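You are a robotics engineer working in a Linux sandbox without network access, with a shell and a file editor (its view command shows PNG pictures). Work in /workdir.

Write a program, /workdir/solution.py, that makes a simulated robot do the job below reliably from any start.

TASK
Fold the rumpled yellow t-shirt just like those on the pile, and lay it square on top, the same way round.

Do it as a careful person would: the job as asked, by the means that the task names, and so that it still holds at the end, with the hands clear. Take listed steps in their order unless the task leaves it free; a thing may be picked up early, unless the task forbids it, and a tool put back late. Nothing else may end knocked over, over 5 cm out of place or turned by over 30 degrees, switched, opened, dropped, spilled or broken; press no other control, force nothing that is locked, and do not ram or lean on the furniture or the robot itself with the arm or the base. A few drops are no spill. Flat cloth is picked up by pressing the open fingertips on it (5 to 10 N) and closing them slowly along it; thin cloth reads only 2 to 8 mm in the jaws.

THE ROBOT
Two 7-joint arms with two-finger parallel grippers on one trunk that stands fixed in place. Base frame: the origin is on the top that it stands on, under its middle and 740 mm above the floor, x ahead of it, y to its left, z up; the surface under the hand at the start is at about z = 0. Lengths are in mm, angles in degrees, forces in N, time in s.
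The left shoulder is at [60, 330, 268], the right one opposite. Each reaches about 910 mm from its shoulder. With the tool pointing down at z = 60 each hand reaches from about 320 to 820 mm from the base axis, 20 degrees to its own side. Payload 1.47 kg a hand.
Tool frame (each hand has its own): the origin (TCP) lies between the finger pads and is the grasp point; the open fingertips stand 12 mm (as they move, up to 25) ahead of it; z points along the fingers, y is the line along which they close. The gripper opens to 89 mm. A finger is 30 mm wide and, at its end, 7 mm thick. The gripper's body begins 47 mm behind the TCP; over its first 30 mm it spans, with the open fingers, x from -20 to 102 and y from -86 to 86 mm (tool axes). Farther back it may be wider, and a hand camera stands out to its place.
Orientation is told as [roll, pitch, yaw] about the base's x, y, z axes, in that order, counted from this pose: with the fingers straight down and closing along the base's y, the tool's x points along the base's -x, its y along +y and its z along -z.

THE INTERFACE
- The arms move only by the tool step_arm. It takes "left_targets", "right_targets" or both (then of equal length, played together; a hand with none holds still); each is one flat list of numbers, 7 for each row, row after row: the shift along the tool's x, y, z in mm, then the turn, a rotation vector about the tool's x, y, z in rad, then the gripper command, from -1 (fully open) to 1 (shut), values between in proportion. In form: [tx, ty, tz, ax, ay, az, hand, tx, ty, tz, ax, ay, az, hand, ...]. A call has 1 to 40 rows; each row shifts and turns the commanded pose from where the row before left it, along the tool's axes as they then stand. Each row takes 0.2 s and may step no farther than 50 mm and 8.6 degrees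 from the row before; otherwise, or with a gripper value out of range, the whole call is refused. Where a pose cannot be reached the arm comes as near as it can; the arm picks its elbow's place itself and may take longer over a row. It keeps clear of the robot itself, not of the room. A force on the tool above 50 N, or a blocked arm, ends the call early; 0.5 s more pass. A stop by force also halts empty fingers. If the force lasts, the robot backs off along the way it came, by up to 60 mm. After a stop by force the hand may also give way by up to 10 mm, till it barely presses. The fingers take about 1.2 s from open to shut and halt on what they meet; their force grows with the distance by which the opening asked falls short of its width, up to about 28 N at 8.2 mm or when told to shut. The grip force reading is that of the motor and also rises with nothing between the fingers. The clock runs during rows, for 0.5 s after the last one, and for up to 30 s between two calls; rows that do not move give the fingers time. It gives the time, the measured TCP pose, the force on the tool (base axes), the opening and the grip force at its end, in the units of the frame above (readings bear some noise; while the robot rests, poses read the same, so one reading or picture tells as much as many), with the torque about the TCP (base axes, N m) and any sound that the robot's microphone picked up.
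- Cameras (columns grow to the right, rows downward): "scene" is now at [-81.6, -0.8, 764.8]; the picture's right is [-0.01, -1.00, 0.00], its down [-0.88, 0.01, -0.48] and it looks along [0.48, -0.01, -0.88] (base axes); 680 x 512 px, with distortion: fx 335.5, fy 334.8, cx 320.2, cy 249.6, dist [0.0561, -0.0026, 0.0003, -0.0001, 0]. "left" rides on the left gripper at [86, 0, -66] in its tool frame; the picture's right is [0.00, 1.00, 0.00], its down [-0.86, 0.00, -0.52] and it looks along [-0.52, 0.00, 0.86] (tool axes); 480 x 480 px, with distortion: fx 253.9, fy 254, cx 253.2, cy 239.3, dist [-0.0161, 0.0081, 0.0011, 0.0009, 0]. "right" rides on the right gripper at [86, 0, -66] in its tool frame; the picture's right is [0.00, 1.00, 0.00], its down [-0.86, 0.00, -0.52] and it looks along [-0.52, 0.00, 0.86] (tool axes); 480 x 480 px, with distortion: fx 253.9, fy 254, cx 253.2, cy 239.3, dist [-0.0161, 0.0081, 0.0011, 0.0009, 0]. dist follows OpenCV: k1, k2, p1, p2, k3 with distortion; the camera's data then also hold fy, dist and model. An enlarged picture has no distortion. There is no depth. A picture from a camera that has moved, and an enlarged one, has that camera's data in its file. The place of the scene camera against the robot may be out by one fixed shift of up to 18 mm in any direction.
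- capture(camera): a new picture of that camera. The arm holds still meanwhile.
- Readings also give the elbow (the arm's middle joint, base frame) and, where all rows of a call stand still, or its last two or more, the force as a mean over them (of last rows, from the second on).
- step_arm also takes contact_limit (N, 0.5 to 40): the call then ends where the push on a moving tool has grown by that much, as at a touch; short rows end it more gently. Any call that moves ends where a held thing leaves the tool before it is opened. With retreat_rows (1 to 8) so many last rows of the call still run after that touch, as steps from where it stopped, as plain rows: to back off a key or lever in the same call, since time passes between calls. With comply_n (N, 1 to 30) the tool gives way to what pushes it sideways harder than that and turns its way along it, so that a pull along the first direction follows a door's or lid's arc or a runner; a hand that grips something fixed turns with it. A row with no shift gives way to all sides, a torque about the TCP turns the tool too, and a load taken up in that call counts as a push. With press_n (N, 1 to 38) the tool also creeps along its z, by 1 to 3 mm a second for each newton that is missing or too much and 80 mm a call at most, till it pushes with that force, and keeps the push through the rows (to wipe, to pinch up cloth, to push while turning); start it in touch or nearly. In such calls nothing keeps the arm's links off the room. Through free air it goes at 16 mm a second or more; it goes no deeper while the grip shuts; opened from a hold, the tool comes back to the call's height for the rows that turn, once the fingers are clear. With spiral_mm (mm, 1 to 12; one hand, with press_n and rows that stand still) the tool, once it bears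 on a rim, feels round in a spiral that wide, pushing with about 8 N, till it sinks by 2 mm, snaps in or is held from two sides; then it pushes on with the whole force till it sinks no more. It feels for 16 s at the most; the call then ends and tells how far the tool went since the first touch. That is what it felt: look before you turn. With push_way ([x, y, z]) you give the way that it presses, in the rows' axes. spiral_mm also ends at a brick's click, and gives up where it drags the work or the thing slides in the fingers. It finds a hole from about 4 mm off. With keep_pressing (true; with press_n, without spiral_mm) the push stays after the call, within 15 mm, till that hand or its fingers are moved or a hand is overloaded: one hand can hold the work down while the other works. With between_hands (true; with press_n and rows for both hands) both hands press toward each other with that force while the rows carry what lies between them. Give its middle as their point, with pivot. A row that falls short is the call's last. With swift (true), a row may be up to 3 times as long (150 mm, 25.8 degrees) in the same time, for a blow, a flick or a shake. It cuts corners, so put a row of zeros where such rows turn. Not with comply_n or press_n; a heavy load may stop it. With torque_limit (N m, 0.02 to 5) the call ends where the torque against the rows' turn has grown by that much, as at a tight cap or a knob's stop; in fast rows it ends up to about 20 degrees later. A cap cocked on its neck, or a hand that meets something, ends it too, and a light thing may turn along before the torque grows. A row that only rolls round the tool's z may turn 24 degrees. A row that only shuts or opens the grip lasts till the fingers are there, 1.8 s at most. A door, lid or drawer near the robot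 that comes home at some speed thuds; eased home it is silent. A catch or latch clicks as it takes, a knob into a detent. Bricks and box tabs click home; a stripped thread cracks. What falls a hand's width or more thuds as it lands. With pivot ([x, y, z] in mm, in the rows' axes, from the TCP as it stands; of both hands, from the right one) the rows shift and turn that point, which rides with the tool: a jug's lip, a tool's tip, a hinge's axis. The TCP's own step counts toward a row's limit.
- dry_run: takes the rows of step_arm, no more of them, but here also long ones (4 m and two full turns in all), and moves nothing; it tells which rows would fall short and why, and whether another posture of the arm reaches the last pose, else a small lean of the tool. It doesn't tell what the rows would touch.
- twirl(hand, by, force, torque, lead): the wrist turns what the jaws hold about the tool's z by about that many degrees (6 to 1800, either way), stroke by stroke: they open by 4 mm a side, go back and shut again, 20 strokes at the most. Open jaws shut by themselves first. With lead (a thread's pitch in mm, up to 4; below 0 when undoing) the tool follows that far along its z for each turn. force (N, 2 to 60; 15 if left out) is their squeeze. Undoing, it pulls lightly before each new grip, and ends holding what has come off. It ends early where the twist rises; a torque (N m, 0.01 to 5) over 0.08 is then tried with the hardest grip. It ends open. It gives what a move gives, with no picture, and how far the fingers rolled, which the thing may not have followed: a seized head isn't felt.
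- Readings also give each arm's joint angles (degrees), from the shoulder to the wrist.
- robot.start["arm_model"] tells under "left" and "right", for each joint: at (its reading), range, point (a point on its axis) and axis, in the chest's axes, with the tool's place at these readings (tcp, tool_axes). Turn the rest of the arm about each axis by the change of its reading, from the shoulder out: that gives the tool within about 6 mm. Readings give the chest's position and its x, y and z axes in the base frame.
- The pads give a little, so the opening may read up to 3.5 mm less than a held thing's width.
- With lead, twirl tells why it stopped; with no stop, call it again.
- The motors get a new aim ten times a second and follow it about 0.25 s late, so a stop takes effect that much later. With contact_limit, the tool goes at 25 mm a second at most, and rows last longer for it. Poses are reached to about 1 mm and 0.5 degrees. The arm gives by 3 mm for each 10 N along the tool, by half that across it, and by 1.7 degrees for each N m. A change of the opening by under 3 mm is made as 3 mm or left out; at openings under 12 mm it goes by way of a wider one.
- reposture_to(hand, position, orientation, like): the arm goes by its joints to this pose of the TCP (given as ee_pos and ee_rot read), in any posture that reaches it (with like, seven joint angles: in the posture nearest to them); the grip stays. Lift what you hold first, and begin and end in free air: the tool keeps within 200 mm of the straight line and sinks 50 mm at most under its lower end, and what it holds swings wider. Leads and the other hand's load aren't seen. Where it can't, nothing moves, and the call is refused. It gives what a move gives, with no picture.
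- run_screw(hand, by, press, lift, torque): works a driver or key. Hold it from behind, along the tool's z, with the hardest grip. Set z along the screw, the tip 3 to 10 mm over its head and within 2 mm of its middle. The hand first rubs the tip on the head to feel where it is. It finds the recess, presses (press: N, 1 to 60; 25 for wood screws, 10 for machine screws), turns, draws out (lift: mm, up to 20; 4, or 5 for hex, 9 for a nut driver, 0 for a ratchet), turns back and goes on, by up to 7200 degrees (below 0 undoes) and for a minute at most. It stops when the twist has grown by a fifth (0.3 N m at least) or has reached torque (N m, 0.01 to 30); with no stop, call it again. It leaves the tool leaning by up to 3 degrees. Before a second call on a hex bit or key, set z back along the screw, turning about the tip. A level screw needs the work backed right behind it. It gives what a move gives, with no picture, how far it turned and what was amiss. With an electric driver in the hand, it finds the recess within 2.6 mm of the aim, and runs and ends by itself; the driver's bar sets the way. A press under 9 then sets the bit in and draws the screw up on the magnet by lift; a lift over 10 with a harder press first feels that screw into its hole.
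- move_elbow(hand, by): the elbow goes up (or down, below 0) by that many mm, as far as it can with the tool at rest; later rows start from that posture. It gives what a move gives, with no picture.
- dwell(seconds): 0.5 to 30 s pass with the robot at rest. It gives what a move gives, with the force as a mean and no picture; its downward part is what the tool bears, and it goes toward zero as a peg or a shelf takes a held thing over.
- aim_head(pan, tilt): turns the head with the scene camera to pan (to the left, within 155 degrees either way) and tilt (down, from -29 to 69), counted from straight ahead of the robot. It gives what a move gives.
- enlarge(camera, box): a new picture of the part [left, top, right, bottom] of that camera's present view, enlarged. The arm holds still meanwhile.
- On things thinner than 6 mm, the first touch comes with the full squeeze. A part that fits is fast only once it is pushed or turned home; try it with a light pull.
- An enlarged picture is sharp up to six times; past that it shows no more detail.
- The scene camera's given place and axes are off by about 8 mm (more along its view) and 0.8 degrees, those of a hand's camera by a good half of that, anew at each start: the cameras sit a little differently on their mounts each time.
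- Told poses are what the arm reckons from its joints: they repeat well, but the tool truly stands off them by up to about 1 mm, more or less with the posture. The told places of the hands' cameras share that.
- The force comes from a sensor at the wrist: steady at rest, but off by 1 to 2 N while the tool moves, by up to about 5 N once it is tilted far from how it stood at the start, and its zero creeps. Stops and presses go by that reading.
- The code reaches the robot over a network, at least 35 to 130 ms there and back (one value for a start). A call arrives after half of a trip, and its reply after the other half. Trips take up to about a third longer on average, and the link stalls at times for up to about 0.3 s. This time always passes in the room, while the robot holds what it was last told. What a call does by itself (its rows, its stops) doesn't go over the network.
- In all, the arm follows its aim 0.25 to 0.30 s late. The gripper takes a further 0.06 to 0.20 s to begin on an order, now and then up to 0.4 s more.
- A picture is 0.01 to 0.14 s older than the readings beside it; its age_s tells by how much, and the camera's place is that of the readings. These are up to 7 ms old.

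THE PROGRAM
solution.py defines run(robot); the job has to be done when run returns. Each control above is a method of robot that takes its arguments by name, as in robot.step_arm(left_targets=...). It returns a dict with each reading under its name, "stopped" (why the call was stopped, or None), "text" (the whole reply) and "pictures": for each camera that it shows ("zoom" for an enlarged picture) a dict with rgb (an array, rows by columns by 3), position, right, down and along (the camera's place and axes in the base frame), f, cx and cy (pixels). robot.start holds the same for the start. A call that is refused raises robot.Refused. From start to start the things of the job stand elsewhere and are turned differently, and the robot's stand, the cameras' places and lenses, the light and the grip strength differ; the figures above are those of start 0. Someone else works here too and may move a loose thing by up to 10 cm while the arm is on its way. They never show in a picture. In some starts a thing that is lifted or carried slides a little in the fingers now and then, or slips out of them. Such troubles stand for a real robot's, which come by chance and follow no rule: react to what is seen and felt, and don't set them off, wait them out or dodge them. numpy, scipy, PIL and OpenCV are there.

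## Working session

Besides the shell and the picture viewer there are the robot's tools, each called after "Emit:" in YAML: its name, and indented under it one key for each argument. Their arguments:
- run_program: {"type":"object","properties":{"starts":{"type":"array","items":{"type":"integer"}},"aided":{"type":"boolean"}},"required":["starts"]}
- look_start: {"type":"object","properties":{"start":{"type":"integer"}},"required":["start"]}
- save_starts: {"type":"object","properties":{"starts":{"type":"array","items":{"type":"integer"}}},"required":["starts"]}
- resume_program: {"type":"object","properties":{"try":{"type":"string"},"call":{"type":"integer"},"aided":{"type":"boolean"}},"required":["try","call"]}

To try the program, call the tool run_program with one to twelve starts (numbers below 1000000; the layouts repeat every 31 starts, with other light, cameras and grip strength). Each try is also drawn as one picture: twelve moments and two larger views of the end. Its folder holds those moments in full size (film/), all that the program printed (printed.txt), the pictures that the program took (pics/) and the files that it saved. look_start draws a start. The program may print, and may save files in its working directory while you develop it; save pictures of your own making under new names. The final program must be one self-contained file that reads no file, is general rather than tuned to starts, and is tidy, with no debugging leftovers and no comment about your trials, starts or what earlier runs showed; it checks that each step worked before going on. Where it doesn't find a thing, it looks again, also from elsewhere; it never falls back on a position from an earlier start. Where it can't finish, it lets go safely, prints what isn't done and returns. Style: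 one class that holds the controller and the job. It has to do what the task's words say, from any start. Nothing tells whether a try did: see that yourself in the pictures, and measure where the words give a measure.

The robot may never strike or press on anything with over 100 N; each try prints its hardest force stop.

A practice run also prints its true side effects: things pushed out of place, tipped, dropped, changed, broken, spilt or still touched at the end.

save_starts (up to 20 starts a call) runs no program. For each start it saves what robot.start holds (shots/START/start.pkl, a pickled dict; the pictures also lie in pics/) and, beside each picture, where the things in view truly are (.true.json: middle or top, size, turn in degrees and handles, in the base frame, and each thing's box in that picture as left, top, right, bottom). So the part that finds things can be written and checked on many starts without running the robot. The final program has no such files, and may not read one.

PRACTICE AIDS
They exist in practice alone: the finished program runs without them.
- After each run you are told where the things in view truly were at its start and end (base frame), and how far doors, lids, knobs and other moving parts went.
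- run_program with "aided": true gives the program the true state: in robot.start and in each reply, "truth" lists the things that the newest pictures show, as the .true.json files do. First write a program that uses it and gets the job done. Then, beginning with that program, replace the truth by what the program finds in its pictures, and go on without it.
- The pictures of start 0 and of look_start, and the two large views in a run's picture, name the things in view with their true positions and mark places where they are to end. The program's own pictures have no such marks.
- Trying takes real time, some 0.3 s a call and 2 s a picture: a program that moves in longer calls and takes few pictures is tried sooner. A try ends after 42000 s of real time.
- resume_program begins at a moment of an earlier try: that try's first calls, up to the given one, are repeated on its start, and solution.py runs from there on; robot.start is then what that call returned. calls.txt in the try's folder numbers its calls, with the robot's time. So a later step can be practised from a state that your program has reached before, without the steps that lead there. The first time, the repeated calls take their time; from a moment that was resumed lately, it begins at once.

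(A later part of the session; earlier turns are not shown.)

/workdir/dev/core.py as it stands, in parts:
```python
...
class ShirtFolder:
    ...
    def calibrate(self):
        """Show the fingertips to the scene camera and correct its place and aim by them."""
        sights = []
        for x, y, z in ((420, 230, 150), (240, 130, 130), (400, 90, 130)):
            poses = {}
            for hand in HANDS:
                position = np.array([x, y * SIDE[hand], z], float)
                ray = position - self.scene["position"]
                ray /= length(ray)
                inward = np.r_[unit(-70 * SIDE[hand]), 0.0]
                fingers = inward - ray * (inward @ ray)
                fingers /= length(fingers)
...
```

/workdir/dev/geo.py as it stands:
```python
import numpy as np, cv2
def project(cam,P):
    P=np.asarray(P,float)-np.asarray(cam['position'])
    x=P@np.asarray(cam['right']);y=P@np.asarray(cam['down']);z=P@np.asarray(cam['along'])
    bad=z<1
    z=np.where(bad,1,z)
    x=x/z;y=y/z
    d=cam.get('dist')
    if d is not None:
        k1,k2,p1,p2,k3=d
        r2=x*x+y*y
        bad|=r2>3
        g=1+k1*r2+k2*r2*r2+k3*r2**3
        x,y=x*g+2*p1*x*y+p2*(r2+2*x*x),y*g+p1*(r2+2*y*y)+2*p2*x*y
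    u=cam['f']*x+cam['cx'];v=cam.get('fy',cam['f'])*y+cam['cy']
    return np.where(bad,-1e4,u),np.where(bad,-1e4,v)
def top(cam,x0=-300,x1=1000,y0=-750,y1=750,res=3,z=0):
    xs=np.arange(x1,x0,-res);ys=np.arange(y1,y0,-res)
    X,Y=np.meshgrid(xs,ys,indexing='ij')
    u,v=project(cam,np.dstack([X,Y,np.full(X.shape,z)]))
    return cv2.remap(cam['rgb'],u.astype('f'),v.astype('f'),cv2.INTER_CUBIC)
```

```bash
cd /workdir/dev; cat log.py e4.py mock.py mont.py
```

```text
import time
class Logged(ShirtFolder):
    calls=0
    def truth(s):
        T=s.reading.get('truth') or []
        T=[x for x in T if x['name']=='daisy t-shirt']
        return T[0] if T else None
    def note(s,*w):
        if w[0]=='move':
            L=s.reading
            print(f"t={L['clock']} {w[2] or ''} rows={len(next(iter(w[1].values())))} {'STOP '+L['stopped'][:90] if L['stopped'] else ''}")
            for h,p in w[1].items():
                print('    ',h[0],np.round(p[-1]).astype(int).tolist(),'at',L[h+'_ee_pos'],'miss',round(s.miss[h],1),'F',L[h+'_wrist_force'],'w',L[h+'_gripper_width'],L[h+'_finger_force'],'q',np.round(L[h+'_joint angles']).astype(int).tolist())
        elif w[0]=='zoom':
            t=s.truth()
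            print('zoom',(t['own_corners'],t['neck'],t['lies_open']) if t else '')
        else: print(*w)
    def dump(s,name,**k):
        import pickle
        pickle.dump(dict(k,err=s.camera_error,wood=s.wood,pile=s.pile,pose=dict(s.pose),truth=s.truth(),reading={a:b for a,b in s.reading.items() if a!='pictures'},scene=s.scene,table=s.table.astype('f2')),open(name+'.pkl','wb'))


class Exp(Logged):
    def look(s,name):
        pic=s.zoom(at_height([[x,s.y0+y] for x in(100,700) for y in(-380,380)],0))
        s.dump(name,pic=pic)
        return s.see_shirt(pic)
    def grasp_pose(s,h,tip,d,final,others={},inset=20,op=50):
        p=tip-inset*unit(d); best=None
        for hd in s.headings(h,p,d):
            pose=np.r_[p,TIP+6,hd,0,0,op]
            end=hd+wrap(final-d)
            cost=max(abs(s.twist(h,pose)),abs(end))+5*max(0,30-s.clearance({h:pose,**others}))
            if best is None or cost<best[0]: best=cost,pose
        s.outward[h]=d-best[1][3]
        print('grasp',h,tip,round(d),np.round(best[1]),round(best[0]))
        return best[1]
    def facing(s,h,xy,d):
        hd=s.pose[h][3]+wrap(d-s.outward[h]-s.pose[h][3]); a=bearing(np.array(xy)-SHOULDER[h])
        return np.clip(hd,a-150,a+150)
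    def pair(s,x,z,w,splay=0):
        return {h:s.goal(h,(xy:=np.array([x,s.y0+SIDE[h]*w/2])),z,s.facing(h,xy,SIDE[h]*(90+splay)),lean=(0,0)) for h in HANDS}
    def width(s): return length(s.pose['left'][:2]-s.pose['right'][:2])
    def which(s,p):
        t=s.truth(); P=np.array(t['own_corners']+[t['neck']],float)[:,:len(p)]
        d=length(P-p); return int(np.argmin(d)),round(d.min())
    def job(s):
        for h in HANDS: s.set_posture(h)
        r=s.robot.aim_head(pan=0,tilt=52); s.reading=r
        s.scene=s.robot.capture(camera='scene')['pictures']['scene']
        s.calibrate()
        s.move({h:s.parked(h) for h in HANDS},100)
        s.scene=s.robot.capture(camera='scene')['pictures']['scene']
        s.find_table(s.scene); s.pile=s.find_pile(s.scene,62)
        pic=s.zoom(at_height(s.pile[:2]+[[-190,-190],[190,190],[-190,190],[190,-190]],62)); s.dump('pile',pic=pic)
        s.pile=s.find_pile(pic,62)
        print([x for x in s.reading['truth'] if 'folded' in x['name']][:1])
        s.y0=max(0,s.pile[1]+420) if s.pile[1]<0 else min(0,s.pile[1]-420)
        var=int(s.truth()['centre'][0]+s.truth()['centre'][1])%4
        cloth,_=s.look('heap'); tips=s.tips(cloth); print('tips',[(t[0],round(t[1]),round(t[2])) for t in tips],'var',var)
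        neck=np.array(s.truth()['neck'][:2])
        tip=min(tips,key=lambda t:length(t[0]-neck)) if var else min(tips,key=lambda t:length(t[0]-s.truth()['own_corners'][3][:2]))
        h='left' if tip[0][1]>s.y0*0.5 else 'right'; o=OTHER[h]
        s.pinch({h:s.grasp_pose(h,tip[0],tip[1],90*SIDE[h])})
        xy=np.array([400,s.y0-SIDE[h]*110])
        s.travel({h:[s.goal(h,z=250),s.goal(h,xy,570,s.facing(h,xy,90*SIDE[h]))]})
        s.move({h:[s.pose[h]]*2})
        p=s.pose[h][:3]; drop,_=s.see_hanging(p+[0,40,0],p-[0,40,0]); print('drop',drop,s.which(p))
        s.travel({h:[s.goal(h,xy+[0,SIDE[h]*15],min(570,drop+30)),s.goal(h,xy+[0,SIDE[h]*330],drop-220)]},30)
        cloth,_=s.look('drag')
        P=s.grid[cloth]; far=P[np.argmin(P[:,1]*SIDE[h])]
        tip=min(s.tips(cloth),key=lambda t:t[0][1]*SIDE[h]); print('far',far,tip,s.which(tip[0]))
        s.pinch({o:s.grasp_pose(o,tip[0],tip[1],90*SIDE[o])})
        for k in range(3):
            w=min(s.width(),400) if k==0 else s.width()-25
            s.travel({h:[s.goal(h,z=max(s.pose[h][2],140)),s.pair(400,490,w)[h]] for h in HANDS})
            if not all(s.holds(h) for h in HANDS): print('not held'); return
            s.move(s.pair(400,490,min(w+220,560)),5,contact_limit=3)
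            ids={h:s.which(s.pose[h][:3]) for h in HANDS}; w=s.width(); print('width',w,ids)
            drop,daisy=s.see_hanging(s.pose['left'][:3],s.pose['right'][:3]); print('drop',drop,'daisy',daisy)
            paired={ids['left'][0],ids['right'][0]} in({0,1},{2,3})
            sg=1 if paired and daisy<1500 else -1
            end=600 if sg>0 else 160
            start=np.clip(end-sg*(drop+70),150,620); w-=4
            s.travel(s.pair(start,min(490,drop+25),w))
            s.travel(s.pair(end,TIP+12,w,-35*sg),28)
            if paired or k==2:
                s.move({h:s.goal(h,opening=50) for h in HANDS})
                s.move({h:[s.goal(h,z=120),s.parked(h)] for h in HANDS},100)
            cloth,_=s.look(f'lay{k}'); tips=s.tips(cloth); print('tips',[(t[0],round(t[1]),round(t[2]),s.which(t[0])) for t in tips])
            if k==2: return
            if paired:
                C=np.array(s.truth()['own_corners'],float)[[2,3] if ids['left'][0]<2 else [0,1],:2]; C=C[np.argsort(-C[:,1])]
                c=s.grid[cloth].mean(0); poses={}
                for h,p in zip(HANDS,C):
                    tip=min(tips,key=lambda t:length(t[0]-p))
                    if length(tip[0]-p)>45: tip=p,bearing(p-c)
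                    poses[h]=s.grasp_pose(h,tip[0],tip[1],90*SIDE[h],poses)
                s.pinch(poses); continue
            tip=max(tips,key=lambda t:t[0][0]); i=s.which(tip[0])[0]
            keep=min(HANDS,key=lambda h:(ids[h][0]!=i^1,ids[h][0]==4,ids[h][1])); o=OTHER[keep]
            s.move({o:s.goal(o,opening=50)})
            s.pinch({o:s.grasp_pose(o,tip[0],tip[1],90*SIDE[o])})
def run(robot):
    try: Exp(robot).job()
    except Lost as e: print('LOST',e)
"""crude offline stand-in for the robot: for catching logic / reach bugs only"""
import numpy as np,cv2,pickle,json,sys,os
from scipy.spatial.transform import Rotation as Rot
from scipy.spatial import Delaunay
import kin
from geo import project
HALF=np.array([[0,0],[0,150],[270,146],[255,205],[355,232],[402,150],[430,62],[412,0]],float)
if os.path.exists('/workdir/dev/half.npy'): HALF=np.load('/workdir/dev/half.npy')
POLY=np.vstack([HALF[1:],HALF[-2:0:-1]*[1,-1]])
def mesh(h=26):
    B=[]
    for a,b in zip(POLY,np.roll(POLY,-1,0)):
        n=max(1,int(round(np.linalg.norm(b-a)/h))); B+=[a+(b-a)*k/n for k in range(n)]
    c=POLY.astype('f')
    I=[(x,y+(h/2 if i%2 else 0)) for i,x in enumerate(np.arange(0,460,h*.87)) for y in np.arange(-260,261,h)]
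    V=np.array(B+[p for p in I if cv2.pointPolygonTest(c,p,True)>h*.55])
    T=Delaunay(V).simplices
    T=np.array([t for t in T if cv2.pointPolygonTest(c,tuple(V[t].mean(0)),True)>1])
    E={}
    for t in T:
        for k in range(3): E.setdefault(tuple(sorted((t[k],t[k-1]))),[]).append(t[k-2])
    return V,T,np.array(list(E)),np.array([v for v in E.values() if len(v)==2])
def layouts():
    return pickle.load(open('/workdir/dev/layouts.pkl','rb'))
class Refused(Exception): pass
class Mock:
    Refused=Refused
    def __init__(s,start,out=None,flat=None):
        s.out=out; s.n=0; s.clock=0; s.rng=np.random.default_rng(start); s.issues=[]
        st=pickle.load(open(f'/workdir/shots/{start%31}/start.pkl','rb')); L=layouts()[start%31]
        s.tablepoly,s.pile,heap=L['table'],L['pile'].copy(),L['heap']
        s.cam={k:v for k,v in st['pictures']['scene'].items() if k!='rgb'}
        s.err=np.r_[s.rng.normal(0,7,3),s.rng.normal(0,.008,3)]
        s.q={h:np.array(st[h+'_joint angles']) for h in('left','right')}
        s.cmd={h:kin.fk(h,s.q[h])[:2] for h in s.q}; s.cur=dict(s.cmd); s.w={h:88.8 for h in s.q}; s.held={h:None for h in s.q}; s.F={h:np.zeros(3) for h in s.q}
        s.V,s.T,s.E,s.B=mesh(); V=s.V
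        s.rest=np.linalg.norm(V[s.E[:,0]]-V[s.E[:,1]],axis=1); s.brest=np.linalg.norm(V[s.B[:,0]]-V[s.B[:,1]],axis=1)
        s.A=np.zeros((len(V),len(s.E)),'f'); s.A[s.E[:,0],np.arange(len(s.E))]=1; s.A[s.E[:,1],np.arange(len(s.E))]=-1
        from scipy.sparse import csr_matrix
        s.A=csr_matrix(s.A)
        s.key=[np.argmin(np.linalg.norm(V-p,axis=1)) for p in(HALF[1],HALF[1]*[1,-1],HALF[4],HALF[4]*[1,-1],HALF[-1])]
        s.land=np.zeros(len(V))
        from scipy.sparse.csgraph import shortest_path
        s.G=np.linalg.norm(V[:,None]-V,axis=-1)
        if flat is None:
            U=V-[215,0]; tri=lambda x,a:np.abs((x-a)%(4*a)-2*a)-a
            X=np.c_[tri(U[:,0]+.3*U[:,1],85),tri(U[:,1]-.2*U[:,0]+20,80)]; X[:,0]+=np.maximum(0,40-s.G[s.key[4]]*.6)*np.sign(X[s.key[4],0])
            a=np.arctan2(*(heap[1]-heap[0])[::-1])-np.arctan2(*X[s.key[4]][::-1])
            X=X@np.array([[np.cos(a),np.sin(a)],[-np.sin(a),np.cos(a)]])+heap[0]; s.awake=0
        else:
            a=np.radians(flat[2]); X=((V-[215,0])*[1,-1])@np.array([[np.cos(a),np.sin(a)],[-np.sin(a),np.cos(a)]])+flat[:2]; s.awake=0
        s.X=np.c_[X,np.full(len(V),2.)]; s.vel=s.X*0
        s.start=s.reading(); s.start['pictures']={'scene':s.render(s.cam)}; s.start['arm_model']=st['arm_model']
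    def floor(s,X):
        a=np.radians(s.pile[2]); d=(X[:,:2]-s.pile[:2])@np.array([[np.cos(a),-np.sin(a)],[np.sin(a),np.cos(a)]])
        return np.where((abs(d[:,0])<112)&(abs(d[:,1])<92)&(X[:,2]>40),64,2.)
    def sim(s,old,dur):
        s.clock+=dur
        if any(v is not None for v in s.held.values()): s.awake=1.
        if s.awake<=0: return
        s.awake-=dur; n=int(round(dur/.01)); dt=.01
        for k in range(n):
            t=(k+1)/n; s.vel[:,2]-=9810*dt*.6; s.vel*=.96; P=s.X+s.vel*dt; pins=[]
            fl=s.floor(s.X)
            for h,v in s.held.items():
                if v is not None:
                    p=old[h][0]*(1-t)+s.cur[h][0]*t; R=old[h][1]*(1-t)+s.cur[h][1]*t
                    pins.append((v[0],p+v[1]@R.T))
            touch=P[:,2]<=fl; P[touch,:2]=s.X[touch,:2]; base=P.copy()
            for it in range(14):
                d=P[s.E[:,0]]-P[s.E[:,1]]; l=np.sqrt((d*d).sum(1))+1e-6
                c=(l-s.rest)/l; c=np.where(c<0,c*.3,c)
                P-=.33*(s.A@(d*c[:,None]))
                for i,x in pins:
                    if it%4==1:
                        d=P-x[0]; l=np.linalg.norm(d,axis=1)+1e-6; P=x[0]+d*np.minimum(1,(s.G[i[0]]*1.01+8)/l)[:,None]
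                    P[i]=x
                P[:,2]=np.maximum(P[:,2],fl)
            on=P[:,2]<=fl+.01
            for i,x in pins: on[i]=False
            m=P[on,:2]-s.X[on,:2]; l=np.linalg.norm(m,axis=1,keepdims=True)+1e-9; P[on,:2]=s.X[on,:2]+m*np.maximum(0,1-.5/l)
            s.land[P[:,2]>fl+15]=s.clock+t*dur
            s.vel=(P-s.X)/dt; s.vel[on]*=.3; s.X=P
    def truth(s):
        K=np.round(s.X[s.key]).tolist()
        return [{'name':'daisy t-shirt','centre':np.round(s.X.mean(0)).tolist(),'own_corners':K[:4],'neck':K[4],'lies_open':0},{'name':'folded daisy t-shirt','centre':[*s.pile[:2],52],'yaw':s.pile[2]-90}]
    def reading(s,stopped=None):
        r={'stopped':stopped,'text':'','pictures':{},'clock':round(s.clock,1),'truth':s.truth()}
        for h in s.q:
            p,R=s.cur[h]
            r.update({h+'_ee_pos':np.round(p,1).tolist(),h+'_ee_rot':Rot.from_matrix(R@kin.R0).as_euler('xyz',degrees=True).tolist(),h+'_wrist_force':s.F[h].tolist(),h+'_gripper_width':round(s.w[h],1),h+'_finger_force':0,h+'_joint angles':s.q[h].tolist(),h+'_elbow':kin.fk(h,s.q[h])[3][3].tolist()})
        return r
    def issue(s,*a): s.issues.append(a); print('MOCK!',round(s.clock,1),*a)
    def step_arm(s,left_targets=None,right_targets=None,swift=False,contact_limit=None,press_n=None,**kw):
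        A={h:np.array(v,float).reshape(-1,7) for h,v in(('left',left_targets),('right',right_targets)) if v is not None}
        k=3 if swift else 1
        assert len({len(a) for a in A.values()})==1
        for h,a in A.items():
            if not 1<=len(a)<=40 or np.linalg.norm(a[:,:3],axis=1).max()>50*k or np.degrees(np.linalg.norm(a[:,3:6],axis=1).max())>8.6*k or abs(a[:,6]).max()>1 or not np.isfinite(a).all(): raise Refused('rows '+str(a))
        stop=None; short=set()
        for i in range(len(a)):
            old=dict(s.cur)
            for h,a in A.items():
                p,R=s.cmd[h]; p,R=p+R@a[i,:3],R@Rot.from_rotvec(a[i,3:6]).as_matrix()
                s.F[h]=np.zeros(3)
                if press_n: p=np.r_[p[:2],s.floor(np.array([[*p[:2],100.]]))[0]+24]; s.F[h]=np.array([0,0,press_n*1.])
                s.cmd[h]=p,R
                q=s.q[h].copy(); q[2]*=.85; q,e,an=kin.ik(h,p,R,q,25); s.q[h]=q
                if e>3 or an>2:
                    if h not in short: s.issue('short',h,np.round(p),round(e),round(an),np.round(q))
                    short.add(h); s.cur[h]=kin.fk(h,q)[:2]
                else: s.cur[h]=p,R
                p,R=s.cur[h]; w=(1-a[i,6])*44.4; d=(s.X-p)@R
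                if p[2]<20: s.issue('low',h,p)
                if contact_limit and p[2]-24<s.floor(np.array([[*p[:2],100.]]))[0]+1: stop='touch'
                if w<5 and s.w[h]>=5 and s.held[h] is None:
                    j=np.flatnonzero((abs(d[:,0])<20)&(abs(d[:,1])<24)&(d[:,2]<36)&(d[:,2]>-30))
                    if len(j): j=j[np.argsort(np.linalg.norm(d[j,:2],axis=1))]; s.held[h]=j,d[j]*[1,.6,1]
                if w>=8: s.held[h]=None
                s.w[h]=max(w,4 if s.held[h] is not None else 0)
            if all(v is not None for v in s.held.values()):
                over=np.linalg.norm(s.cur['left'][0]-s.cur['right'][0])-s.G[np.ix_(s.held['left'][0],s.held['right'][0])].min()-15
                if over>0 and contact_limit: stop='taut'
                if over>25: s.issue('overstretched',round(over))
            s.sim(old,.2)
            if s.check: s.check(s)
            if stop: break
        for h in short: s.cmd[h]=s.cur[h]
        s.sim(s.cur,.5); s.clock+=.1
        return s.reading(stop)
    check=None
    def dwell(s,seconds): s.sim(s.cur,seconds); return s.reading()
    def reposture_to(s,hand,position,orientation,like):
        s.cmd[hand]=s.cur[hand]=np.array(position,float),kin.rpy(*orientation); s.q[hand]=kin.ik(hand,*s.cur[hand],like)[0]; s.clock+=3; return s.reading()
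    def aim_head(s,pan,tilt):
        R=Rot.from_euler('ZY',[pan,tilt],degrees=True).as_matrix()
        s.cam.update(along=R[:,0],right=-R[:,1],down=-R[:,2],position=np.array([-70,0,775.])); return s.reading()
    def render(s,cam):
        c=dict(cam); R=Rot.from_rotvec(s.err[3:]); c['position']=cam['position']+s.err[:3]
        for k in('right','down','along'): c[k]=R.apply(cam[k])
        im=np.zeros((512,680,3),'uint8'); im[:]=(80,42,30); items=[]
        def px(P): return np.round(np.clip(np.stack(project(c,P),-1),-5000,5000)*16).astype('int32')
        def poly(P,col,hull=False):
            p=px(P); cv2.fillPoly(im,[cv2.convexHull(p) if hull else p],col,cv2.LINE_AA,4)
        T=np.vstack([np.linspace(a,b,12) for a,b in zip(s.tablepoly,np.roll(s.tablepoly,-1,0))]); poly(np.c_[T,np.zeros(len(T))],(160,128,98))
        a=np.radians(s.pile[2]); M=np.array([[np.cos(a),np.sin(a)],[-np.sin(a),np.cos(a)]])
        O=np.array([[-.5,-.5],[.43,-.5],[.5,-.3],[.5,.3],[.43,.5],[-.5,.5]])*[222,183]@M+s.pile[:2]
        poly(np.vstack([np.c_[O,[z]*6] for z in(20,62)]),(190,145,48),True)
        ring=np.c_[np.cos(t:=np.linspace(0,6.28,20)),np.sin(t)]
        for r,col in((52,(205,200,190)),(17,(175,60,70))): poly(np.c_[(ring*r+[-40,0])@M+s.pile[:2],[62]*20],col)
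        X=s.X; N=np.cross(X[s.T[:,1]]-X[s.T[:,0]],X[s.T[:,2]]-X[s.T[:,0]]); C=X[s.T].mean(1); front=((c['position']-C)*N).sum(1)>0
        U=s.V[s.T].mean(1); r=np.linalg.norm(U-[280,0],axis=1); P=px(X)
        for i in range(len(s.T)):
            col=(190,145,48)
            if front[i] and r[i]<52: col=(205,200,190) if r[i]>17 else (175,60,70)
            items.append((np.linalg.norm(C[i]-c['position']) if C[i,2]>75 else 5000-s.land[s.T[i]].mean(),P[s.T[i]],col))
        for h in s.q:
            p,R=s.cur[h]; Pj=kin.fk(h,s.q[h])[3]; w=s.w[h]/2
            box=lambda lo,hi:p+np.array([[x,y,z] for x in(lo[0],hi[0]) for y in(lo[1],hi[1]) for z in(lo[2],hi[2])])@R.T
            for lo,hi,col in(((-15,w,-47),(15,w+7,24.5),(20,20,20)),((-15,-w-7,-47),(15,-w,24.5),(20,20,20)),((-28,-40,-230),(28,40,-47),(200,200,200)),((72,-15,-85),(100,15,-55),(20,20,20))):
                b=box(lo,hi); items.append((np.linalg.norm(b.mean(0)-c['position']),cv2.convexHull(px(b)),col))
            for a,b in((p-247*R[:,2],Pj[4]),(Pj[4],Pj[3]),(Pj[3],Pj[0]),(Pj[0],Pj[0]*[1,1,0])):
                for x in np.linspace(a,b,9):
                    if (x-c['position'])@c['along']>120: items.append((np.linalg.norm(x-c['position']),px(x+52*(ring[:,:1]*c['right']+ring[:,1:]*c['down'])),(200,200,200)))
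        for d,p,col in sorted(items,key=lambda t:-t[0]): cv2.fillPoly(im,[p],col,cv2.LINE_8,4)
        s.n+=1
        if s.out: cv2.imwrite(f'{s.out}/{s.n:03d}.png',im[...,::-1])
        return dict(cam,rgb=im)
    def capture(s,camera):
        r=s.reading(); r['pictures']={camera:s.render(s.cam)}; return r
    def enlarge(s,camera,box):
        assert box[0]>=0 and box[1]>=0 and box[2]<=680 and box[3]<=512 and box[2]>box[0] and box[3]>box[1],box
        k=min(680/(box[2]-box[0]),512/(box[3]-box[1])); c={a:b for a,b in s.cam.items() if a not in('dist','fy')}
        c.update(f=c['f']*k,cx=340+(c['cx']-(box[0]+box[2])/2)*k,cy=256+(c['cy']-(box[1]+box[3])/2)*k)
        r=s.reading(); r['pictures']={'zoom':s.render(c)}; return r
if __name__=='__main__':
    import shutil,runpy,time
    for st in map(int,sys.argv[1:]):
        out=f'/tmp/mock/start{st}'; shutil.rmtree(out,ignore_errors=True); os.makedirs(out); os.chdir(out)
        m=Mock(st,out); t=time.time(); runpy.run_path('/workdir/solution.py')['run'](m)
        print('== start',st,'clock',round(m.clock),'issues',len(m.issues),'real',round(time.time()-t))
import sys,glob,cv2,numpy as np,os
def mont(files,cols,w,out='/tmp/a.png'):
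    ims=[]
    for f in files:
        im=cv2.imread(f) if isinstance(f,str) else f
        h=int(w*0.755); s=min(w/im.shape[1],h/im.shape[0])
        r=cv2.resize(im,None,fx=s,fy=s,interpolation=cv2.INTER_AREA)
        c=np.zeros((h,w,3),'uint8');c[:r.shape[0],:r.shape[1]]=r[:h,:w]
        if isinstance(f,str):
            p=f.split('/');cv2.putText(c,[x for x in p if 'start' in x][0][4:]+' '+p[-1][:-4],(3,14),0,0.5,(255,255,0),1)
        ims.append(c)
    while len(ims)%cols: ims.append(ims[0]*0)
    cv2.imwrite(out,np.vstack([np.hstack(ims[i:i+cols]) for i in range(0,len(ims),cols)]))
if __name__=='__main__':
    mont(sys.argv[3:],int(sys.argv[1]),int(sys.argv[2]))
```

```bash
cd /workdir/dev; sed -i 's/cv2.pointPolygonTest(c,p,True)/cv2.pointPolygonTest(c,tuple(map(float,p)),True)/; s/cv2.pointPolygonTest(c,tuple(V\[t\].mean(0)),True)/cv2.pointPolygonTest(c,tuple(map(float,V[t].mean(0))),True)/' mock.py; cat core.py log.py e4.py > ../solution.py; timeout 500 python3 mock.py 3 2>&1 | cut -c1-220 | tail -120
```

```text
     l [370, 340, 330, 0, 0, 0, 50] at [370.0, 340.0, 330.0] miss 0.0 F [0.0, 0.0, 0.0] w 50.0 0 q [-23, -35, 15, 130, 9, 84, -11]
     r [370, -340, 330, 0, 0, 0, 50] at [370.0, -340.0, 330.0] miss 0.0 F [0.0, 0.0, 0.0] w 50.0 0 q [-23, -35, 15, 130, 9, 84, -11]
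edge 0.5 479 424.5
edge 90.5 301 502.5
edge 180.5 0 1.5
edge 270.5 0 1.5
pile [ 302.8 -351.7    3.1  229.4  190.3] 1.0 daisy [ 261.53956835 -353.70503597]
zoom ([[243.0, -2.0, 2.0], [205.0, -75.0, 2.0], [242.0, 39.0, 2.0], [356.0, -102.0, 2.0]], [292.0, 55.0, 2.0], 0)
pile [ 302.  -351.3    2.9  224.9  185.7] 1.0 daisy [ 261.98340249 -353.39419087]
[{'name': 'folded daisy t-shirt', 'centre': [np.float64(302.0), np.float64(-350.0), 52], 'yaw': np.float64(-87.0)}]
zoom ([[243.0, -2.0, 2.0], [205.0, -75.0, 2.0], [242.0, 39.0, 2.0], [356.0, -102.0, 2.0]], [292.0, 55.0, 2.0], 0)
tips [(array([388.,  44.]), 29, 94), (array([200., -74.]), -154, 94), (array([240.,  78.]), 124, 102), (array([ 348., -110.]), -59, 108)] var 1
grasp left [240.  78.] 124 [251.  61.  30. -56.   0.   0.  50.] 90
t=13.4 {'swift': True} rows=5 
     l [251, 61, 110, -56, 0, 0, 50] at [251.2, 61.4, 110.0] miss 0.1 F [0.0, 0.0, 0.0] w 50.0 0 q [11, -22, 45, 154, 22, 44, -18]
t=14.6  rows=3 
     l [251, 61, 30, -56, 0, 0, 50] at [251.2, 61.4, 30.5] miss 0.1 F [0.0, 0.0, 0.0] w 50.0 0 q [11, -1, 44, 158, 2, 23, -3]
t=17.0 {'press_n': 7} rows=9 
     l [251, 61, 31, -56, 0, 0, 0] at [251.2, 61.4, 26.0] miss 4.7 F [0.0, 0.0, 7.0] w 4 0 q [33, 0, 22, 158, 0, 22, -1]
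t=20.4  rows=14 
     l [400, -41, 570, -90, 0, 0, 0] at [400.0, -41.3, 570.0] miss 0.0 F [0.0, 0.0, 0.0] w 4 0 q [44, 8, 4, 53, -1, 102, -42]
t=21.4  rows=2 
     l [400, -41, 570, -90, 0, 0, 0] at [400.0, -41.3, 570.0] miss 0.0 F [0.0, 0.0, 0.0] w 4 0 q [45, 8, 4, 53, -1, 102, -42]
zoom ([[420.0, -85.0, 274.0], [390.0, -60.0, 409.0], [393.0, -60.0, 548.0], [415.0, -83.0, 352.0]], [407.0, -52.0, 519.0], 0)
drop 267.0 (2, 30)
t=26.8  rows=24 
     l [400, 289, 47, -90, 0, 0, 0] at [400.0, 288.7, 47.0] miss 0.0 F [0.0, 0.0, 0.0] w 4 0 q [22, -2, -15, 155, -1, 27, -82]
zoom ([[418.0, 58.0, 2.0], [410.0, 191.0, 2.0], [388.0, 275.0, 23.0], [423.0, 109.0, 2.0]], [408.0, 243.0, 33.0], 0)
far [416.  56.] (array([444.,  56.]), np.float64(-61.26454796582307), np.float32(107.976265)) (0, 26)
grasp right [444.  56.] -61 [434.  74.  30. -61.   0.   0.  50.] 108
t=28.6 {'swift': True} rows=6 
     r [434, 74, 110, -61, 0, 0, 50] at [434.4, 73.6, 110.0] miss 0.1 F [0.0, 0.0, 0.0] w 50.0 0 q [7, 31, 46, 106, -27, 55, 127]
t=29.8  rows=3 
     r [434, 74, 30, -61, 0, 0, 50] at [434.4, 73.6, 30.5] miss 0.1 F [0.0, 0.0, 0.0] w 50.0 0 q [16, 37, 34, 108, -29, 44, 127]
t=32.2 {'press_n': 7} rows=9 
     r [434, 74, 31, -61, 0, 0, 0] at [434.4, 73.6, 26.0] miss 4.7 F [0.0, 0.0, 7.0] w 4 0 q [27, 34, 21, 109, -18, 41, 121]
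t=35.2  rows=12 
     l [400, 178, 490, -90, 0, 0, 0] at [400.0, 177.6, 490.0] miss 0.0 F [0.0, 0.0, 0.0] w 4 0 q [21, -12, 2, 86, 0, 106, -66]
     r [400, -40, 490, -90, 0, 0, 0] at [400.0, -40.3, 490.0] miss 0.1 F [0.0, 0.0, 0.0] w 4 0 q [33, 3, 8, 69, 0, 108, 131]
t=36.0 {'contact_limit': 3} rows=22 STOP taut
     l [400, 288, 490, -90, 0, 0, 0] at [400.0, 182.6, 490.0] miss 105.0 F [0.0, 0.0, 0.0] w 4 0 q [21, -12, 2, 86, 0, 106, -67]
     r [400, -150, 490, -90, 0, 0, 0] at [400.0, -45.3, 490.0] miss 104.9 F [0.0, 0.0, 0.0] w 4 0 q [33, 2, 7, 70, 0, 108, 130]
width 227.89999999999998 {'left': (2, 30), 'right': (0, 28)}
zoom ([[387.0, -51.0, 466.0], [385.0, 160.0, 329.0], [388.0, 169.0, 466.0], [399.0, 143.0, 270.0]], [397.0, 175.0, 433.0], 0)
drop 213.0 daisy 0
t=37.8  rows=6 
     l [443, 181, 238, -90, 0, 0, 0] at [443.0, 180.7, 238.0] miss 0.1 F [0.0, 0.0, 0.0] w 4 0 q [21, -11, 0, 128, 0, 64, -69]
     r [443, -43, 238, -90, 0, 0, 0] at [443.0, -43.2, 238.0] miss 0.1 F [0.0, 0.0, 0.0] w 4 0 q [34, 1, 3, 114, 0, 65, 127]
t=41.0  rows=13 
     l [160, 181, 36, -55, 0, 0, 0] at [160.0, 180.7, 36.5] miss 0.1 F [0.0, 0.0, 0.0] w 4 0 q [41, -29, 21, 178, 16, 41, -9]
     r [160, -43, 36, -79, 0, 0, 0] at [160.0, -43.2, 36.5] miss 0.1 F [0.0, 0.0, 0.0] w 4 0 q [57, -7, 15, 163, 4, 24, 147]
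zoom ([[148.0, -51.0, 13.0], [285.0, 162.0, 2.0], [155.0, 166.0, 10.0], [345.0, 177.0, 22.0]], [195.0, 168.0, 21.0], 0)
tips [(array([298., 152.]), 35, 89, (1, 16)), (array([158., -16.]), -126, 98, (0, 36)), (array([162., 146.]), 130, 103, (2, 21))]
t=41.8  rows=1 
     l [160, 181, 36, -55, 0, 0, 50] at [160.0, 180.7, 36.5] miss 0.1 F [0.0, 0.0, 0.0] w 50.0 0 q [42, -29, 20, 178, 15, 41, -9]
grasp left [298. 152.] 35 [282. 140.  30.  35.   0.   0.  50.] 90
t=43.8 {'swift': True} rows=7 
     l [282, 140, 110, 35, 0, 0, 50] at [281.7, 140.5, 110.0] miss 0.1 F [0.0, 0.0, 0.0] w 50.0 0 q [18, -26, 25, 161, 16, 44, 64]
t=45.0  rows=3 
     l [282, 140, 30, 35, 0, 0, 50] at [281.7, 140.5, 30.5] miss 0.1 F [0.0, 0.0, 0.0] w 50.0 0 q [19, -8, 24, 165, 9, 22, 70]
t=47.4 {'press_n': 7} rows=9 
     l [282, 140, 31, 35, 0, 0, 0] at [281.7, 140.5, 26.0] miss 4.7 F [0.0, 0.0, 7.0] w 4 0 q [29, -6, 12, 165, 4, 21, 73]
t=50.6  rows=13 
     l [400, 166, 490, 90, 0, 0, 0] at [400.0, 166.4, 490.0] miss 0.0 F [0.0, 0.0, 0.0] w 4 0 q [20, -11, 5, 85, 1, 106, 115]
     r [400, -29, 490, -90, 0, 0, 0] at [400.0, -29.0, 490.0] miss 0.0 F [0.0, 0.0, 0.0] w 4 0 q [48, 5, -7, 67, 1, 108, 131]
t=51.4 {'contact_limit': 3} rows=22 STOP taut
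     l [400, 276, 490, 90, 0, 0, 0] at [400.0, 171.4, 490.0] miss 105.0 F [0.0, 0.0, 0.0] w 4 0 q [20, -12, 4, 85, 1, 106, 114]
     r [400, -139, 490, -90, 0, 0, 0] at [400.0, -34.0, 490.0] miss 105.0 F [0.0, 0.0, 0.0] w 4 0 q [47, 4, -7, 68, 1, 108, 131]
width 205.4 {'left': (1, 29), 'right': (0, 28)}
zoom ([[387.0, -40.0, 466.0], [390.0, 184.0, 466.0], [369.0, 174.0, 370.0], [392.0, 226.0, 414.0]], [389.0, 150.0, 404.0], 0)
drop 192.0 daisy 189
t=53.4  rows=7 
     l [338, 169, 217, 90, 0, 0, 0] at [338.0, 169.4, 217.0] miss 0.0 F [0.0, 0.0, 0.0] w 4 0 q [24, -29, 5, 146, 3, 63, 117]
     r [338, -32, 217, -90, 0, 0, 0] at [338.0, -32.0, 217.0] miss 0.0 F [0.0, 0.0, 0.0] w 4 0 q [48, -11, -1, 131, 0, 60, 137]
t=56.4  rows=12 
     l [600, 169, 36, 55, 0, 0, 0] at [600.0, 169.4, 36.5] miss 0.0 F [0.0, 0.0, 0.0] w 4 0 q [17, 32, 0, 106, 0, 42, 71]
     r [600, -32, 36, -55, 0, 0, 0] at [600.0, -32.0, 36.5] miss 0.0 F [0.0, 0.0, 0.0] w 4 0 q [30, 41, -2, 90, 2, 48, 83]
t=57.2  rows=1 
     l [600, 169, 36, 55, 0, 0, 50] at [600.0, 169.4, 36.5] miss 0.0 F [0.0, 0.0, 0.0] w 50.0 0 q [17, 32, 0, 106, 0, 42, 71]
     r [600, -32, 36, -55, 0, 0, 50] at [600.0, -32.0, 36.5] miss 0.0 F [0.0, 0.0, 0.0] w 50.0 0 q [30, 41, -2, 90, 1, 48, 83]
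t=59.0 {'swift': True} rows=6 
     l [370, 340, 330, 0, 0, 0, 50] at [370.0, 340.0, 330.0] miss 0.0 F [0.0, 0.0, 0.0] w 50.0 0 q [9, -33, -8, 130, -5, 83, 3]
     r [370, -340, 330, 0, 0, 0, 50] at [370.0, -340.0, 330.0] miss 0.0 F [0.0, 0.0, 0.0] w 50.0 0 q [16, -34, -13, 130, -7, 83, 6]
zoom ([[591.0, -38.0, 2.0], [598.0, 186.0, 2.0], [496.0, 195.0, 21.0], [532.0, 188.0, 9.0]], [526.0, 177.0, 31.0], 0)
tips [(array([622., -38.]), -42, 92, (0, 31)), (array([570., -34.]), -134, 112, (0, 21)), (array([600., 218.]), 72, 116, (1, 32)), (array([456., 162.]), 161, 128, (2, 52)), (array([624., 164.]), -10, 143, (1, 34))]
grasp left [496. 195.] 122 [506. 178.  30. -58.   0.   0.  50.] 90
grasp right [532. 188.] 103 [536. 169.  30. -77.   0.   0.  50.] 636
t=61.0 {'swift': True} rows=7 
     l [506, 178, 110, -58, 0, 0, 50] at [506.4, 178.0, 110.0] miss 0.1 F [0.0, 0.0, 0.0] w 50.0 0 q [22, 10, -3, 126, 1, 44, -40]
     r [536, 169, 110, -77, 0, 0, 50] at [536.4, 168.5, 110.0] miss 0.0 F [0.0, 0.0, 0.0] w 50.0 0 q [42, 53, 8, 57, -7, 70, 126]
t=62.2  rows=3 
     l [506, 178, 30, -58, 0, 0, 50] at [506.4, 178.0, 30.5] miss 0.1 F [0.0, 0.0, 0.0] w 50.0 0 q [21, 20, -2, 128, 1, 32, -41]
     r [536, 169, 30, -77, 0, 0, 50] at [536.4, 168.5, 30.5] miss 0.0 F [0.0, 0.0, 0.0] w 50.0 0 q [43, 58, 6, 61, -6, 61, 126]
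t=64.6 {'press_n': 7} rows=9 
     l [506, 178, 31, -58, 0, 0, 0] at [506.4, 178.0, 26.0] miss 4.7 F [0.0, 0.0, 7.0] w 4 0 q [20, 20, -1, 128, 1, 31, -40]
     r [536, 169, 31, -77, 0, 0, 0] at [536.4, 168.5, 26.0] miss 4.7 F [0.0, 0.0, 7.0] w 4 0 q [44, 59, 4, 61, -4, 60, 125]
t=70.0  rows=24 
     l [400, 72, 490, -90, 0, 0, 0] at [400.0, 71.9, 490.0] miss 0.0 F [0.0, 0.0, 0.0] w 4 0 q [32, -1, 5, 74, 0, 107, -53]
     r [400, 65, 490, 90, 0, 0, 0] at [400.0, 65.5, 490.0] miss 0.0 F [0.0, 0.0, 0.0] w 4 0 q [41, 17, 12, 52, -4, 106, -39]
t=70.8 {'contact_limit': 3} rows=22 STOP taut
     l [400, 182, 490, -90, 0, 0, 0] at [400.0, 76.9, 490.0] miss 105.0 F [0.0, 0.0, 0.0] w 4 0 q [33, -2, 4, 75, 0, 107, -53]
     r [400, -45, 490, 90, 0, 0, 0] at [400.0, 60.5, 490.0] miss 105.0 F [0.0, 0.0, 0.0] w 4 0 q [42, 16, 11, 53, -3, 107, -39]
width 16.400000000000006 {'left': (2, 21), 'right': (4, 14)}
zoom ([[422.0, 66.0, 195.0], [405.0, 59.0, 420.0], [400.0, 97.0, 485.0], [404.0, 67.0, 453.0]], [405.0, 49.0, 495.0], 0)
drop 264.0 daisy 0
t=72.4  rows=5 
     l [494, 75, 289, -90, 0, 0, 0] at [494.0, 74.9, 289.0] miss 0.0 F [0.0, 0.0, 0.0] w 4 0 q [30, 5, 0, 101, 0, 74, -60]
     r [494, 62, 289, 90, 0, 0, 0] at [494.0, 62.5, 289.0] miss 0.0 F [0.0, 0.0, 0.0] w 4 0 q [39, 22, 5, 78, -2, 80, -47]
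t=76.0  rows=15 
     l [160, 75, 36, -55, 0, 0, 0] at [160.0, 74.9, 36.5] miss 0.0 F [0.0, 0.0, 0.0] w 4 0 q [53, -13, 19, 168, 10, 24, 7]
     r [160, 62, 36, 55, 0, 0, 0] at [160.0, 62.5, 36.5] miss 0.0 F [0.0, 0.0, 0.0] w 4 0 q [66, 9, 9, 143, -3, 28, 23]
t=76.8  rows=1 
     l [160, 75, 36, -55, 0, 0, 50] at [160.0, 74.9, 36.5] miss 0.0 F [0.0, 0.0, 0.0] w 50.0 0 q [54, -13, 17, 168, 9, 24, 7]
     r [160, 62, 36, 55, 0, 0, 50] at [160.0, 62.5, 36.5] miss 0.0 F [0.0, 0.0, 0.0] w 50.0 0 q [67, 9, 8, 143, -3, 28, 23]
t=78.8 {'swift': True} rows=7 
     l [370, 340, 330, 0, 0, 0, 50] at [370.0, 340.0, 330.0] miss 0.0 F [0.0, 0.0, 0.0] w 50.0 0 q [20, -35, -16, 130, -9, 84, 8]
     r [370, -340, 330, 0, 0, 0, 50] at [370.0, -340.0, 330.0] miss 0.0 F [0.0, 0.0, 0.0] w 50.0 0 q [32, -37, -24, 130, -14, 85, 14]
zoom ([[376.0, 58.0, 2.0], [171.0, 58.0, 2.0], [184.0, 72.0, 2.0], [120.0, 57.0, 2.0]], [182.0, 47.0, 2.0], 0)
tips [(array([374.,  56.]), -25, 95, (0, 3)), (array([124.,  36.]), -127, 106, (3, 21)), (array([142., 104.]), 116, 131, (3, 52)), (array([192., 118.]), 101, 141, (2, 47))]
== start 3 clock 79 issues 2 real 13
```

```bash
cd /workdir/dev; python3 - <<'E'
s=open('log.py').read()
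s=s.replace("import time\n","import time,builtins\n_log=open('log.txt','w')\ndef print(*a):\n    builtins.print(*a,file=_log); _log.flush()\n",1)
open('log.py','w').write(s)
E
cat core.py log.py e4.py > ../solution.py; for s in 8 12 17; do timeout 200 python3 mock.py $s 2>&1 | cut -c1-200 | tail -8; done
```

```text
MOCK! 8.2 short left [240. 130. 130.] 9 1 [  -8.   10.  -10.  180.   92.   92. -127.]
MOCK! 8.2 short right [ 240. -130.  130.] 9 1 [  -8.   10.  -10.  180.   92.   92. -127.]
MOCK! 27.6 low left [399.99741109 175.0320316    7.71429449]
MOCK! 27.8 low left [399.9974197  197.53203831 -10.14285225]
MOCK! 28.0 low left [399.99742832 220.03204501 -27.99999898]
MOCK! 34.2 low left [399.99741936 220.03205232  14.00001934]
== start 8 clock 81 issues 6 real 11
MOCK! 8.2 short left [240. 130. 130.] 9 1 [  -8.   10.  -10.  180.   92.   92. -127.]
MOCK! 8.2 short right [ 240. -130.  130.] 9 1 [  -8.   10.  -10.  180.   92.   92. -127.]
== start 12 clock 75 issues 2 real 11
MOCK! 8.2 short left [240. 130. 130.] 9 1 [  -8.   10.  -10.  180.   92.   92. -127.]
MOCK! 8.2 short right [ 240. -130.  130.] 9 1 [  -8.   10.  -10.  180.   92.   92. -127.]
== start 17 clock 79 issues 2 real 11
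```

```bash
cd /workdir/dev; sed -i 's/(420, 230, 150), (240, 130, 130), (400, 90, 130)/(420, 230, 150), (285, 110, 140), (430, 90, 130)/' core.py; sed -i 's/,drop-220)\]},30)/,max(70,drop-220))]},30)/' e4.py; cat core.py log.py e4.py > ../solution.py; for s in 8 12; do timeout 200 python3 mock.py $s 2>&1 | cut -c1-200 | tail -8; done
```

```text
== start 8 clock 80 issues 0 real 10
== start 12 clock 79 issues 0 real 11
```

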